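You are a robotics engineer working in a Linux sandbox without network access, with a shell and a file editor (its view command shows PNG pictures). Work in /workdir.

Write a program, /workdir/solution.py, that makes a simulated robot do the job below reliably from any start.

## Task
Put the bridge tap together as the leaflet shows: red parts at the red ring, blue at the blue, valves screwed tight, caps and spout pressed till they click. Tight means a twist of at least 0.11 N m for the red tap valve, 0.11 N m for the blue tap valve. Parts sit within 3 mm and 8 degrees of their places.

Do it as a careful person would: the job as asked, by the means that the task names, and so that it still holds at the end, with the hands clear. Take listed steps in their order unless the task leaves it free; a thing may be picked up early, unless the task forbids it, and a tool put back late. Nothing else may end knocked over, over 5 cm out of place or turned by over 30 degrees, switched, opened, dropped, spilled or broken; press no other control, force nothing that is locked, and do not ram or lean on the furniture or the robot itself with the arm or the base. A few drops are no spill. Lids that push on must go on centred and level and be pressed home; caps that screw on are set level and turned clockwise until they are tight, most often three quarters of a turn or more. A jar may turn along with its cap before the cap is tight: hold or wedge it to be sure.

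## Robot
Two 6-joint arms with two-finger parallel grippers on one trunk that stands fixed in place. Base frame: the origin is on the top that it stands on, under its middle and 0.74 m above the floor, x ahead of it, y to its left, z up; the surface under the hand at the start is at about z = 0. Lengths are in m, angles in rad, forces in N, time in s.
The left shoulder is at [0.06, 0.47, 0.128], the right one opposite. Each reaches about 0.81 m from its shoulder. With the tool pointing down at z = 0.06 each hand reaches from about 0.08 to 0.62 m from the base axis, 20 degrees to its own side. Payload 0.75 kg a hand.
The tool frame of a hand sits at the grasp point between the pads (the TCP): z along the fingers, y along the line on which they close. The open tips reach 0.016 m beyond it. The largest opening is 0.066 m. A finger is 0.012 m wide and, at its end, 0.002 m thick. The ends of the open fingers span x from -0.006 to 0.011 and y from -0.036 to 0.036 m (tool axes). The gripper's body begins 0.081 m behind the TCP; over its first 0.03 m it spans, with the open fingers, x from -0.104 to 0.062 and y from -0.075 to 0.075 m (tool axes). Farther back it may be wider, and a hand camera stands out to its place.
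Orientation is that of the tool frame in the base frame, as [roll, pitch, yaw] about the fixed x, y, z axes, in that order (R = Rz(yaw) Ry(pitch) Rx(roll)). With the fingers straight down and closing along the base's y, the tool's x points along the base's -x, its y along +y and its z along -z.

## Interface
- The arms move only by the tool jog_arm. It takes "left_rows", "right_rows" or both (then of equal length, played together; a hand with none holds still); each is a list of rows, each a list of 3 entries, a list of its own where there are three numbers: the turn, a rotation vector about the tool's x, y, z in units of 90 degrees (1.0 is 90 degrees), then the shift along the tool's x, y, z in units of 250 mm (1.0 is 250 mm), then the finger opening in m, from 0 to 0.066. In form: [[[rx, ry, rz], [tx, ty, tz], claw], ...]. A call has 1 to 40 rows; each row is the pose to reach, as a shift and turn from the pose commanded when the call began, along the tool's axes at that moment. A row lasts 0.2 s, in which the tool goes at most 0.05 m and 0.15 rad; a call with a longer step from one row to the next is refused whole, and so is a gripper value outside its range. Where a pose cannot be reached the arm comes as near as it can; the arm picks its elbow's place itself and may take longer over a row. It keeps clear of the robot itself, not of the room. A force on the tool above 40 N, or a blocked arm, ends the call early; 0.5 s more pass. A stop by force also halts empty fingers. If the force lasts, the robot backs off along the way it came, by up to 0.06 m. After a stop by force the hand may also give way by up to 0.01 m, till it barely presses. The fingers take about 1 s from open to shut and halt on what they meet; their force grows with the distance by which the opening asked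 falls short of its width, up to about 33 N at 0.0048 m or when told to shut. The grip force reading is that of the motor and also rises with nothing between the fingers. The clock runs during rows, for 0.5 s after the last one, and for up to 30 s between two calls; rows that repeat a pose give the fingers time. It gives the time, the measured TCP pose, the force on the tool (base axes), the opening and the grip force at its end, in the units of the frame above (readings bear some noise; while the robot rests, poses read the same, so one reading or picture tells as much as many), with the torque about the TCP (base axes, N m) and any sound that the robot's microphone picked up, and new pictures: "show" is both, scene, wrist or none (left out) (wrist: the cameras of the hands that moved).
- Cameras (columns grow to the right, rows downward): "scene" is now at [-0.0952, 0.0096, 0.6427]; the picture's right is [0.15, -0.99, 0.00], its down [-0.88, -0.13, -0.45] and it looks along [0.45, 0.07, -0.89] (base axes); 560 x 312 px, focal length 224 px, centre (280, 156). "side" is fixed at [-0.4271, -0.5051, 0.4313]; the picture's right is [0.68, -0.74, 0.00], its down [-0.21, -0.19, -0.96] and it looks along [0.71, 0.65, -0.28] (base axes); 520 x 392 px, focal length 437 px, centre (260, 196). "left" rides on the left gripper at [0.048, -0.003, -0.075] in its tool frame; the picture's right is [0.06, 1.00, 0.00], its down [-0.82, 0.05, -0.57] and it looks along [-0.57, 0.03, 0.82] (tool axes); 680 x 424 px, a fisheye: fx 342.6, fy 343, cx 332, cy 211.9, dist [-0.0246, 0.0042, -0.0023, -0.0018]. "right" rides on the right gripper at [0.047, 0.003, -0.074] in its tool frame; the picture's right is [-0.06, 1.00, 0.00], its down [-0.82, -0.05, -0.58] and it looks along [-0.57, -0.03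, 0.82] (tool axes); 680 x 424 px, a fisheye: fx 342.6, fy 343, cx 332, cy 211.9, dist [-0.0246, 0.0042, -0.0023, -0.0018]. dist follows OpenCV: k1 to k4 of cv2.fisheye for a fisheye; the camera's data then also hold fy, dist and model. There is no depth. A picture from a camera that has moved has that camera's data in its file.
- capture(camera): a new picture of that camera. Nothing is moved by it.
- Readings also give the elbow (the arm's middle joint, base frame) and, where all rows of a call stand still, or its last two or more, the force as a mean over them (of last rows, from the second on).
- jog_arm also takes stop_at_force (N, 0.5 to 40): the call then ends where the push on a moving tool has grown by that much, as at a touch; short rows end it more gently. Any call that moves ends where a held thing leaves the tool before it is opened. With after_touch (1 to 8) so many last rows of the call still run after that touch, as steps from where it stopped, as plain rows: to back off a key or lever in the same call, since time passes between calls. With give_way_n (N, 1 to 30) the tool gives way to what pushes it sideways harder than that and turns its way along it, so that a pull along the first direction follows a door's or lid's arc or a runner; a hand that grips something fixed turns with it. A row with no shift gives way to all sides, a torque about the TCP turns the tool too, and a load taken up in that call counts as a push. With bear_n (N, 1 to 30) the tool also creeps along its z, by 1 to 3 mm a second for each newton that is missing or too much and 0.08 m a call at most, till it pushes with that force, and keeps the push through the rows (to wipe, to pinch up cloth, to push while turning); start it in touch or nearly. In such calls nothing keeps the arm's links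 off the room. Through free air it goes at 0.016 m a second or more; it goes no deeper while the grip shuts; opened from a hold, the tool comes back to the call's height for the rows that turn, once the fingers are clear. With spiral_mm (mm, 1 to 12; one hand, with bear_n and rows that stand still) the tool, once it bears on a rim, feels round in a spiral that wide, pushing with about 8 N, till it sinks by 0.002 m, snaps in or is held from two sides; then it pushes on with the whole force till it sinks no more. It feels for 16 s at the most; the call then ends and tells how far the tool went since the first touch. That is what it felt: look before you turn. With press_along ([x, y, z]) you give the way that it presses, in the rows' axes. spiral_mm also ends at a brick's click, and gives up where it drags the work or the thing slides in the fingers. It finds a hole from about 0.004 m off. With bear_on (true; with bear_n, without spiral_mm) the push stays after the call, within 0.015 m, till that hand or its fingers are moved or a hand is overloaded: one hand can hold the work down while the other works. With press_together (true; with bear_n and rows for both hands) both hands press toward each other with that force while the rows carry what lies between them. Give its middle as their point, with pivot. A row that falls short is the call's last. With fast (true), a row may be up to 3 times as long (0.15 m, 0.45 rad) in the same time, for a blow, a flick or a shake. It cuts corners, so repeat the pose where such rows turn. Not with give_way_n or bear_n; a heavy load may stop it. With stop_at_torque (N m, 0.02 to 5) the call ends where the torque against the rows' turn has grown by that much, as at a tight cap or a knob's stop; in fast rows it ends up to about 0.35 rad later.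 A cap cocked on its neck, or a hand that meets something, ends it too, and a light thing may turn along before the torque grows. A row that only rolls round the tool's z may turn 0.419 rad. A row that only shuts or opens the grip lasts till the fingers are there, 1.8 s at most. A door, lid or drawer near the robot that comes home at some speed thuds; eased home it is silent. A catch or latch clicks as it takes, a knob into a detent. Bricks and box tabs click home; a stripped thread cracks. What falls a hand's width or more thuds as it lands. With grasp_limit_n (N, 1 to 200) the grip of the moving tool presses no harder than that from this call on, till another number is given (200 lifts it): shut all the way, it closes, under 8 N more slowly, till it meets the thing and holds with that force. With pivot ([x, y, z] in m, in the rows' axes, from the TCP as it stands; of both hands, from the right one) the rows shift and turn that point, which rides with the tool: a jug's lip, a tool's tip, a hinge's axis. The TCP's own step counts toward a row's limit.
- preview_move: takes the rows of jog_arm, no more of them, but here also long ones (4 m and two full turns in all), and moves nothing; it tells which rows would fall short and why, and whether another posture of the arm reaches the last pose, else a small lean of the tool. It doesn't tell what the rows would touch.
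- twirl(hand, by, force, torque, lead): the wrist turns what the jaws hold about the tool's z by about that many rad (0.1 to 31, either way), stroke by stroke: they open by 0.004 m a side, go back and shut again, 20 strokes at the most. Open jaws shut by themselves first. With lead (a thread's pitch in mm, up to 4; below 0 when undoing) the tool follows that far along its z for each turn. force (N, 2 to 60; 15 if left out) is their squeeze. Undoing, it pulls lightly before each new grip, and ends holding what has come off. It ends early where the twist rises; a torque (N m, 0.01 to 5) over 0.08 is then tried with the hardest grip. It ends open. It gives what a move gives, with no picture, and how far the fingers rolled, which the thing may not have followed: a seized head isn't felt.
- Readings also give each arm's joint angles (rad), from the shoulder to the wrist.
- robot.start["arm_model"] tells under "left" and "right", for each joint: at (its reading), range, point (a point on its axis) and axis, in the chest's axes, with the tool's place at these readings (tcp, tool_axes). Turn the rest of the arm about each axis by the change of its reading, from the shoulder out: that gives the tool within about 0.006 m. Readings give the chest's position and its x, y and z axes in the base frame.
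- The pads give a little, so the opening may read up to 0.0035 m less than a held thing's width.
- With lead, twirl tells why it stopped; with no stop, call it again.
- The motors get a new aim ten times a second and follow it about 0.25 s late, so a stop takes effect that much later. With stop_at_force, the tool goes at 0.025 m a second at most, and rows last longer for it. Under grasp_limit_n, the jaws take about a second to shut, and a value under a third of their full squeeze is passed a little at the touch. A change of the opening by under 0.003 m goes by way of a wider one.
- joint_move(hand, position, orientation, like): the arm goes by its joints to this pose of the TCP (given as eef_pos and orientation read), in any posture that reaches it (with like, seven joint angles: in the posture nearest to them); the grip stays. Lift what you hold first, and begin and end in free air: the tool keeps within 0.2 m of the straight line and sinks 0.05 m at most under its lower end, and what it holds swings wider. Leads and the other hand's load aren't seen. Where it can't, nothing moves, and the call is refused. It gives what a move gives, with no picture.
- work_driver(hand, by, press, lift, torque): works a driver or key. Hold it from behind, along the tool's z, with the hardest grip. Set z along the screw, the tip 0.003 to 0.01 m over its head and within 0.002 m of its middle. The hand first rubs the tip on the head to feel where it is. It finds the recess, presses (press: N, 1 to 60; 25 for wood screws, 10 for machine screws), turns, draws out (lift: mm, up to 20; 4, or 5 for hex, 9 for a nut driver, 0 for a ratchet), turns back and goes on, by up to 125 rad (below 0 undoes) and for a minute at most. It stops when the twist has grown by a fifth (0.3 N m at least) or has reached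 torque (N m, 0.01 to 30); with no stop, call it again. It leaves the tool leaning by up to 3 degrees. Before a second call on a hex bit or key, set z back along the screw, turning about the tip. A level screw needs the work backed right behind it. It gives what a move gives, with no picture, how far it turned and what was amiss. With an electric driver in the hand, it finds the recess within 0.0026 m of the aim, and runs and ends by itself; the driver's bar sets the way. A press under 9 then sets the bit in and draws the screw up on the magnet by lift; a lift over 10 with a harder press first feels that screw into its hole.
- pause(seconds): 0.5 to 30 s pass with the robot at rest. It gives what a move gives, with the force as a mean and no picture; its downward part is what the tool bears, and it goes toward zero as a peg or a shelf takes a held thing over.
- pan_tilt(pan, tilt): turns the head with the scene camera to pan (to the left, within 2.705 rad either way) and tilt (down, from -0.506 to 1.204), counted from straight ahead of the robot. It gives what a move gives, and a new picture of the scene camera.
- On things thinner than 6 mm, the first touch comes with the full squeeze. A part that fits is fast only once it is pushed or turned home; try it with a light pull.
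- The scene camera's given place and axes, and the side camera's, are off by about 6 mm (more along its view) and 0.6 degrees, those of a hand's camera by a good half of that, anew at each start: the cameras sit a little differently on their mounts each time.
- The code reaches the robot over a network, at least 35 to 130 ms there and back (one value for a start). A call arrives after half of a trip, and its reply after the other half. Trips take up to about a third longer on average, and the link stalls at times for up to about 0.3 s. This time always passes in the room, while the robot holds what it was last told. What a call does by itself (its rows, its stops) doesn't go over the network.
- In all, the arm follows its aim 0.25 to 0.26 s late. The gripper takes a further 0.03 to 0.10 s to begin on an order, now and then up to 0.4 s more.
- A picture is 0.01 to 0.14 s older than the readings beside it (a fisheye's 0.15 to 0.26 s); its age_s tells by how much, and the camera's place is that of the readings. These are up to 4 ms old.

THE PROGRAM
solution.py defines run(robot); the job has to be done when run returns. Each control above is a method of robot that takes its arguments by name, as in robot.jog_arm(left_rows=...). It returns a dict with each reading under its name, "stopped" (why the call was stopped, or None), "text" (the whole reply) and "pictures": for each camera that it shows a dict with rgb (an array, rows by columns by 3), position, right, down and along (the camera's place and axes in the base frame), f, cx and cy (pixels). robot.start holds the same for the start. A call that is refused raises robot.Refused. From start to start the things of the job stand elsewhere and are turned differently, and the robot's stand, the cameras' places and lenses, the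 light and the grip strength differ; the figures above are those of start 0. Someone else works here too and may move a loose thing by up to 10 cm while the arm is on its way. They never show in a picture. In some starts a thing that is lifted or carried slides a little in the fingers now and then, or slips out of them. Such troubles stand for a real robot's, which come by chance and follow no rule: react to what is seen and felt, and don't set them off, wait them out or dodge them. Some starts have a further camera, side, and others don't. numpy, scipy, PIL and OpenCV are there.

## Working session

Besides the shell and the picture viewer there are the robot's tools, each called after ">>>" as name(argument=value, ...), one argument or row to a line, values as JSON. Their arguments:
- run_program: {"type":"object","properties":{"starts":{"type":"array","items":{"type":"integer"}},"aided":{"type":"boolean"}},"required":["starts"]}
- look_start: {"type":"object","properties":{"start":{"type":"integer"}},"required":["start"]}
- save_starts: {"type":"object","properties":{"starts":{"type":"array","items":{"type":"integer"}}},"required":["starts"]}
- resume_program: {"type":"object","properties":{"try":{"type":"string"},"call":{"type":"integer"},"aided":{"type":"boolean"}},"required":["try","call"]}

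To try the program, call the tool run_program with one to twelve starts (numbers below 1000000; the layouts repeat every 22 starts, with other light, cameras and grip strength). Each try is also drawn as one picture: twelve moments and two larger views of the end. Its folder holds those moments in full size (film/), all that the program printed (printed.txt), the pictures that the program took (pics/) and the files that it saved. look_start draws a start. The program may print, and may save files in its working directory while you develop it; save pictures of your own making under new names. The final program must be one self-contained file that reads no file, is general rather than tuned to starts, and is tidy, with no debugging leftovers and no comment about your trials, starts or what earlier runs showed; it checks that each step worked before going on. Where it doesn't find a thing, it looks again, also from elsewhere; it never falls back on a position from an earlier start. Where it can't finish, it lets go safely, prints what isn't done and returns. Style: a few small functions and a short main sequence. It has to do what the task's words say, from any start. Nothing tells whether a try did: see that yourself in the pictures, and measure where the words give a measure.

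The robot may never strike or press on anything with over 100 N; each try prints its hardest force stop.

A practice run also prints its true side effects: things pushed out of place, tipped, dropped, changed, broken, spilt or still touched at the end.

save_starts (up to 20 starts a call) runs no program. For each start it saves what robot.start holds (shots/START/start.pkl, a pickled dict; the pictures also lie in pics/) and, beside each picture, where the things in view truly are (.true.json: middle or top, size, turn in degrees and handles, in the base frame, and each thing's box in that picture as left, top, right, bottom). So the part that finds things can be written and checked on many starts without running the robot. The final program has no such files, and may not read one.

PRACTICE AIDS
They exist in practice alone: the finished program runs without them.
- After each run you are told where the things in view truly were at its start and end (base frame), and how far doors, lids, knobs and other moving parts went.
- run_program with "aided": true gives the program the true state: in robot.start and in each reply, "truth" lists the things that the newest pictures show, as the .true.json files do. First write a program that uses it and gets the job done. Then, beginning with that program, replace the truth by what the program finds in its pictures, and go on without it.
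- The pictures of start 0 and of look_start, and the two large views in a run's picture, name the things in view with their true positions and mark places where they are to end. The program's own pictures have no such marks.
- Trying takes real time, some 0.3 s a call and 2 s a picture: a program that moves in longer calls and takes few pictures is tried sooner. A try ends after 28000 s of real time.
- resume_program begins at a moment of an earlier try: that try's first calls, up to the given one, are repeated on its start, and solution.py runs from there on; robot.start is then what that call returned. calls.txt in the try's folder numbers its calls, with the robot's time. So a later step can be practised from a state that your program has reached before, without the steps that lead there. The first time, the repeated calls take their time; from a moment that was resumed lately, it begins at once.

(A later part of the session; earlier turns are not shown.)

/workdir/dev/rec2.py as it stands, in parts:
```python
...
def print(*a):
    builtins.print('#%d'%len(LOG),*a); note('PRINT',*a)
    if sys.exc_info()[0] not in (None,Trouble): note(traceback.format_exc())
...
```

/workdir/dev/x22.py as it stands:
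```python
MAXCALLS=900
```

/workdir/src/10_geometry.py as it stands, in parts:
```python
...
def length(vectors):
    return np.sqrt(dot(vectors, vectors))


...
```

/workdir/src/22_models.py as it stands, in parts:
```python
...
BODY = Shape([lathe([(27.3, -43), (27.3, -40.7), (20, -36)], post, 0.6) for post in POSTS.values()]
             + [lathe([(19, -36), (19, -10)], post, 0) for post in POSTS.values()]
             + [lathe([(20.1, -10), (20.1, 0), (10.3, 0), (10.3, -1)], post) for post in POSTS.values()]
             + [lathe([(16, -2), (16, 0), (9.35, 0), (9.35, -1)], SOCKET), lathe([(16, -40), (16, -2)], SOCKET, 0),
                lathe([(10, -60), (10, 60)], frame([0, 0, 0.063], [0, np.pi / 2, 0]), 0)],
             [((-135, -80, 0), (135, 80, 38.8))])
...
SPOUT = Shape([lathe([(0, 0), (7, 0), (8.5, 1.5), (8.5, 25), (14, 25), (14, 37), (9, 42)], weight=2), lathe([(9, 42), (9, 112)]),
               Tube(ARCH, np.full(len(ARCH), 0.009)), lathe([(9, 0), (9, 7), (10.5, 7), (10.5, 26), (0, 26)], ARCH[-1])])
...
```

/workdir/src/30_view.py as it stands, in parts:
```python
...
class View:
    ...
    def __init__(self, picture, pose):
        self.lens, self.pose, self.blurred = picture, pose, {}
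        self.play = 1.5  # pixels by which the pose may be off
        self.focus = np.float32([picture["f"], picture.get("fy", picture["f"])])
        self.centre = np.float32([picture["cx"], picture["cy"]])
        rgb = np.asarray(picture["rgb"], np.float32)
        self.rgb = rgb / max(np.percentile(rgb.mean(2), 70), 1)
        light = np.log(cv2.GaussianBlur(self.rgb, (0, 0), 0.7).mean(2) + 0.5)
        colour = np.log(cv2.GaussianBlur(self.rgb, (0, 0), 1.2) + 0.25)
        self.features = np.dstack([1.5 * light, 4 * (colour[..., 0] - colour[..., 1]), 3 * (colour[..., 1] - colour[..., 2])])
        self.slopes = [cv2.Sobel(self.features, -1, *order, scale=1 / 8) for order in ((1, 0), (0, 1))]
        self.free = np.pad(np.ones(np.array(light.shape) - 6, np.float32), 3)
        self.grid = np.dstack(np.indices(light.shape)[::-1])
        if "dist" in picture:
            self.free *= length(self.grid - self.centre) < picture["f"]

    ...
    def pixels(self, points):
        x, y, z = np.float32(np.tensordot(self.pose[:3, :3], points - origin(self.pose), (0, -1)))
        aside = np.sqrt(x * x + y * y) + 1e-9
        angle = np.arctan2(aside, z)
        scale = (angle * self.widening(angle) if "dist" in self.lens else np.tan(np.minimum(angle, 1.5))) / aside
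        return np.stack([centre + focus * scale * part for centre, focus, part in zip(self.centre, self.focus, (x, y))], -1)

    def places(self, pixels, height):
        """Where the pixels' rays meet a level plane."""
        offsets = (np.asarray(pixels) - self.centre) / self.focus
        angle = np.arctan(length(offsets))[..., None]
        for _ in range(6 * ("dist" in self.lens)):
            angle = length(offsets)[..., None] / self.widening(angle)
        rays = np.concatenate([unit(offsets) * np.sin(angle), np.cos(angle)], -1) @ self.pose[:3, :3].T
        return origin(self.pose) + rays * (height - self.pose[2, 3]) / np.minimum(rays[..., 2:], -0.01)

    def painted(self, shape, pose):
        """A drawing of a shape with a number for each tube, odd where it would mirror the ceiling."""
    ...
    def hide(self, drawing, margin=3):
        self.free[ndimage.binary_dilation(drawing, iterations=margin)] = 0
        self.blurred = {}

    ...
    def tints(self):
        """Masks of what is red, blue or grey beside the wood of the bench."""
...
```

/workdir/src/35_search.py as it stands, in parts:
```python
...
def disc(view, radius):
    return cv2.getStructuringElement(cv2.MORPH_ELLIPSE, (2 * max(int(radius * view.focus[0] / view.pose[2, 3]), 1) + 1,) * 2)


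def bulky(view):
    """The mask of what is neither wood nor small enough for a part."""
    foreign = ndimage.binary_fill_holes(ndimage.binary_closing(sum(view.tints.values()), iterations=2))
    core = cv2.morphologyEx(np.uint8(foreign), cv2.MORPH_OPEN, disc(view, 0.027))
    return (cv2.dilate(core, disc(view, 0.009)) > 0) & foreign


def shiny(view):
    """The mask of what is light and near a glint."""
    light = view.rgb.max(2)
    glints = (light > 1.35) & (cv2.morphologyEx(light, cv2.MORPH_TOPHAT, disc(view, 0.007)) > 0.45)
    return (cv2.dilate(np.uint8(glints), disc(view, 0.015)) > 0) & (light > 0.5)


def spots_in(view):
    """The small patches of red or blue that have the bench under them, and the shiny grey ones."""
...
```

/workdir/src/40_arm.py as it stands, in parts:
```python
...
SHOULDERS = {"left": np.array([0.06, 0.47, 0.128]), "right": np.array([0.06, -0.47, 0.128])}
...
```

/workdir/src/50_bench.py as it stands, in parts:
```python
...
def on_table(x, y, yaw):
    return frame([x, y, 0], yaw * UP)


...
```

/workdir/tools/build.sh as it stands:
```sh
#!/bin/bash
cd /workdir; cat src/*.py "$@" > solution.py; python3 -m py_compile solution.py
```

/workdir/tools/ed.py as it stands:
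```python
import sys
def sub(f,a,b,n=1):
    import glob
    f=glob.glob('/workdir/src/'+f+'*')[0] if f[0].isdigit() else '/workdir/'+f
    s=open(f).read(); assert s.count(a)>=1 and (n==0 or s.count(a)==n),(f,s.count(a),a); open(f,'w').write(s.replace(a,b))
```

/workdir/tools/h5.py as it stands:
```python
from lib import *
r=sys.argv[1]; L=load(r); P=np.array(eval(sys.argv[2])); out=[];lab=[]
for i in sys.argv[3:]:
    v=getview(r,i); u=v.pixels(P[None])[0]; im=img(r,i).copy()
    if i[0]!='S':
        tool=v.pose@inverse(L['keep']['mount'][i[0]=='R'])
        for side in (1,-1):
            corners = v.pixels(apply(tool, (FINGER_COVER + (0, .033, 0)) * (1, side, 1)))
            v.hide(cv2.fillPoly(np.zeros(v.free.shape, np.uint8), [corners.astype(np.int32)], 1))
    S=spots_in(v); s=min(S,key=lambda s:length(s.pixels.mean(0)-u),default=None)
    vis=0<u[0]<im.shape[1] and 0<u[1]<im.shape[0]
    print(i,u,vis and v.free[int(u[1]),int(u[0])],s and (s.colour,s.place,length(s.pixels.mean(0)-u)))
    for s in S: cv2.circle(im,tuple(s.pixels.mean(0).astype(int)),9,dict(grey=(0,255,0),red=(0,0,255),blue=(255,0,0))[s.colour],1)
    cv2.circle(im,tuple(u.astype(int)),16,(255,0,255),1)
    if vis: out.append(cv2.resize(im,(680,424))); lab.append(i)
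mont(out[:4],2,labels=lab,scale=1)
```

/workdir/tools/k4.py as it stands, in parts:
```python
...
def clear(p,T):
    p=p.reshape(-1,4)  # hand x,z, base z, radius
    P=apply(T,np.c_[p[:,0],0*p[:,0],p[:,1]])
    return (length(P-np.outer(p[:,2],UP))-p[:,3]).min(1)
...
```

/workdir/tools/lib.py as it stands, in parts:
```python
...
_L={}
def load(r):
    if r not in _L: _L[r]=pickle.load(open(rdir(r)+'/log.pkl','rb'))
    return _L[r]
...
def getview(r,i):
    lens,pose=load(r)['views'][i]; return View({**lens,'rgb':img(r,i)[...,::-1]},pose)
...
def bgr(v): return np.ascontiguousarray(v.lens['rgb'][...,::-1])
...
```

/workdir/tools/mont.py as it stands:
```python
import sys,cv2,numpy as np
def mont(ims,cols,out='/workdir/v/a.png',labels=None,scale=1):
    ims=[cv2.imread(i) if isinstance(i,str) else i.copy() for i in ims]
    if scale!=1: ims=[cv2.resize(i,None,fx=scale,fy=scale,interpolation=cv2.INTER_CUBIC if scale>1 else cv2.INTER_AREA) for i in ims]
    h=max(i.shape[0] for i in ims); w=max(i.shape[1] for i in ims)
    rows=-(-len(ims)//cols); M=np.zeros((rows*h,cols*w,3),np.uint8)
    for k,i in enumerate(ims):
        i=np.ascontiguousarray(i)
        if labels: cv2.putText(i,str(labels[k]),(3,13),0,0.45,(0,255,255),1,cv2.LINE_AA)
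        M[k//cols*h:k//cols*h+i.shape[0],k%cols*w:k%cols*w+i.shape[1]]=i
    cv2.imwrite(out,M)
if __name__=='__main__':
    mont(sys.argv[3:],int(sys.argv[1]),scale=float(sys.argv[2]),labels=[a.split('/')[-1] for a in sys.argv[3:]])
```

```bash
cd /workdir/tools; export OMP_NUM_THREADS=1; cat > h10.py <<'E'
from lib import *
r=sys.argv[1]; v=getview(r,sys.argv[3]); u=v.pixels(np.array([eval(sys.argv[2])]))[0].astype(int); sl=np.s_[max(u[1]-50,0):u[1]+50,max(u[0]-70,0):u[0]+70]
m=np.dstack([shiny(v),v.tints['grey'],bulky(v)]).astype(np.uint8)*255
print(v.rgb.max(2)[u[1]-7:u[1]+8,u[0]-7:u[0]+8].round(1))
S=L=load(r)['keep']['check']; S=S[sorted(S)[1]]; v.hide(v.painted(BODY,on_table(*S['state'][18:])),7)
mont([cv2.resize(np.ascontiguousarray(x[sl]),None,fx=3.5,fy=3.5,interpolation=cv2.INTER_NEAREST) for x in(bgr(v),m,bgr(v)*np.uint8(v.free)[...,None])],3)
E
python3 h10.py 137 '[.236,.16,.019]' S1
```

```text
[[1.5 1.5 1.5 1.4 1.4 1.4 1.3 1.3 1.3 1.3 1.3 0.8 0.7 0.8 0.8]
 [1.5 1.4 1.4 1.4 1.4 1.3 1.3 1.2 1.2 1.3 1.  0.7 0.7 0.8 0.8]
 [1.4 1.3 1.3 1.3 1.3 1.3 1.3 1.2 1.2 1.1 0.8 0.7 0.7 0.8 0.8]
 [1.3 1.2 1.3 1.2 1.2 1.2 1.3 1.2 1.2 1.1 0.7 0.7 0.7 0.7 0.8]
 [1.2 1.5 1.4 1.2 1.2 1.2 1.  0.6 0.8 1.2 0.9 0.6 0.6 0.7 0.8]
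 [1.2 1.2 1.2 1.  1.1 1.2 0.9 0.5 0.8 1.2 0.9 0.6 0.6 0.7 0.8]
 [1.3 1.2 1.1 1.1 1.1 1.2 1.2 1.1 1.2 1.  0.8 0.8 0.8 0.9 0.9]
 [1.3 1.2 1.1 1.1 1.  1.  1.1 1.2 1.1 0.9 1.  0.9 0.9 1.1 1.1]
 [1.3 1.2 1.2 1.1 1.  0.9 1.  0.9 1.  0.8 0.9 0.9 0.7 0.8 0.7]
 [1.3 1.3 1.2 1.1 1.  1.  1.  0.9 1.  1.  0.9 0.8 0.7 0.8 0.8]
 [1.3 1.3 1.3 1.1 1.  1.1 0.9 0.9 1.  1.  0.9 0.8 0.8 0.8 0.8]
 [1.3 1.3 1.2 1.2 1.2 1.3 0.9 1.  1.1 1.  1.  0.9 0.8 0.8 0.8]
 [1.3 1.3 1.3 1.2 1.6 1.4 1.1 1.1 1.1 1.1 1.  0.8 0.8 0.8 0.8]
 [1.4 1.4 1.4 1.3 1.4 1.2 1.2 1.2 1.2 1.2 1.  0.9 0.8 0.9 0.9]
 [1.4 1.5 1.4 1.4 1.4 1.4 1.3 1.2 1.2 1.2 1.  0.9 0.9 0.9 0.9]]
```

View /workdir/v/a.png

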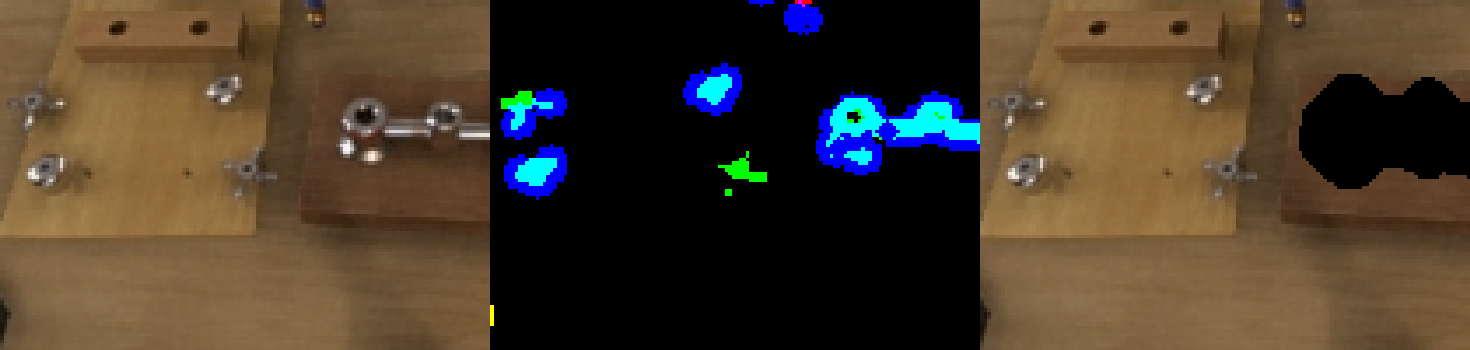

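```bash
cd /workdir/tools; export OMP_NUM_THREADS=1; cat > h11.py <<'E'
import lib
from lib import *
import collections
res=collections.defaultdict(lambda:[0,0,0,[],[]])
for d in sorted(glob.glob('/workdir/runs/0[23][0-9]_*')):
    r=d.split('/')[-1]
    try:
        L=load(r); S=L['keep']['check']; assert min(S)==6; S=S[sorted(S)[1]]; T=L['log'][7][2]['truth']
    except Exception: lib._L.clear(); continue
    v=getview(r,'S1'); v.hide(v.painted(BODY,on_table(*S['state'][18:])),7); v.hide(v.painted(SPOUT,S['stand']),7)
    P=np.array([t['centre'] for t in T if 'shroud' in t['name'] or 'head' in t['name']])
    for a,b in ((1.35,.45),(1.2,.35),(1.1,.3),(1.0,.25),(.9,.2),(0,-1)):
        def shiny(view):
            light = view.rgb.max(2)
            glints = (light > a) & (cv2.morphologyEx(light, cv2.MORPH_TOPHAT, disc(view, 0.007)) > b)
            return (cv2.dilate(np.uint8(glints), disc(view, 0.015)) > 0) & (light > 0.5)
        lib.shiny=shiny
        Q=np.array([s.place for s in spots_in(v) if s.colour=='grey']); Q=Q[(Q[:,0]>0)&(abs(Q[:,1]-.03)<.63)&(np.min([length(Q-s) for s in SHOULDERS.values()],0)<.72)]
        D=length((P[:,None]-Q)[...,:2]); R=res[a,b]; R[0]+=1; R[1]+=(D.min(1)>.03).sum(); R[2]+=(D.min(0)>.03).sum(); R[3]+=[r[4:]]*(D.min(1)>.03).sum(); R[4]+=list(Q[D.min(0)>.03])
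    lib._L.clear()
for k,R in res.items(): print(k,R[:4], collections.Counter(tuple((np.array(q[:2])*10).round()/10) for q in R[4]).most_common(5).__repr__().replace('np.float64',''))
E
python3 h11.py
```

```text
(1.35, 0.45) [51, np.int64(1), np.int64(14), ['start137']] [(((0.5), (-0.4)), 4), (((0.1), (0.6)), 3), (((0.5), (0.2)), 2), (((0.4), (0.1)), 2), (((0.0), (0.6)), 1)]
(1.2, 0.35) [51, np.int64(0), np.int64(22), []] [(((0.5), (-0.4)), 6), (((0.1), (0.6)), 3), (((0.5), (0.2)), 2), (((0.0), (0.6)), 2), (((0.5), (-0.3)), 2)]
(1.1, 0.3) [51, np.int64(0), np.int64(26), []] [(((0.5), (-0.4)), 9), (((0.5), (0.2)), 2), (((0.0), (0.6)), 2), (((0.5), (-0.5)), 2), (((0.1), (0.6)), 2)]
(1.0, 0.25) [51, np.int64(0), np.int64(31), []] [(((0.5), (-0.4)), 10), (((0.0), (0.6)), 5), (((0.1), (0.6)), 3), (((0.5), (0.2)), 2), (((0.5), (-0.5)), 2)]
(0.9, 0.2) [51, np.int64(0), np.int64(35), []] [(((0.5), (-0.4)), 12), (((0.0), (0.6)), 7), (((0.1), (0.6)), 3), (((0.5), (-0.3)), 3), (((0.5), (0.2)), 2)]
(0, -1) [51, np.int64(0), np.int64(45), []] [(((0.5), (-0.4)), 12), (((0.0), (0.6)), 10), (((0.0), (0.7)), 5), (((0.5), (-0.3)), 4), (((0.1), (0.6)), 4)]
```

```bash
cd /workdir/tools; cat > /tmp/e.py <<'E'
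from ed import sub
sub('35', '''    light = view.rgb.max(2)
    glints = (light > 1.35) & (cv2.morphologyEx(light, cv2.MORPH_TOPHAT, disc(view, 0.007)) > 0.45)
''', '''    light, rise = view.rgb.max(2), 0.45 if view.on_hand else 0.33
    glints = (light > 0.9 + rise) & (cv2.morphologyEx(light, cv2.MORPH_TOPHAT, disc(view, 0.007)) > rise)
''')
sub('30', '''        self.lens, self.pose, self.blurred = picture, pose, {}
''', '''        self.lens, self.pose, self.blurred = picture, pose, {}
        self.on_hand = "dist" in picture  # the hands' cameras are the fisheyes
''')
sub('30', '''        if "dist" in picture:
''', '''        if self.on_hand:
''')
s=open('/workdir/src/30_view.py').read().replace('("dist" in self.lens)','self.on_hand').replace('"dist" in self.lens','self.on_hand'); open('/workdir/src/30_view.py','w').write(s)
E
PYTHONPATH=. python3 /tmp/e.py; grep -n "on_hand" ../src/*.py | cut -c1-170; export OMP_NUM_THREADS=1; python3 h5.py 137 '[.236,.16,.019]' S1 S2 L64; cd ..; tools/build.sh dev/rec2.py dev/x22.py
```

```text
../src/30_view.py:24:        self.on_hand = "dist" in picture  # the hands' cameras are the fisheyes
../src/30_view.py:36:        if self.on_hand:
../src/30_view.py:46:        scale = (angle * self.widening(angle) if self.on_hand else np.tan(np.minimum(angle, 1.5))) / aside
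../src/30_view.py:53:        for _ in range(6 * self.on_hand):
../src/30_view.py:86:        blue = warmth < (-0.72 if self.on_hand else -0.58)  # the scene camera's coarse picture makes small things paler
../src/35_search.py:38:    light, rise = view.rgb.max(2), 0.45 if view.on_hand else 0.33
S1 [234.48 175.61] 1.0 ('grey', array([0.24, 0.16, 0.02]), np.float64(1.9108796341309722))
S2 [234.49 175.61] 1.0 ('grey', array([0.25, 0.16, 0.02]), np.float64(2.717987729236594))
L64 [330.96 100.68] 1.0 ('grey', array([0.24, 0.15, 0.02]), np.float64(10.584969136217746))
```

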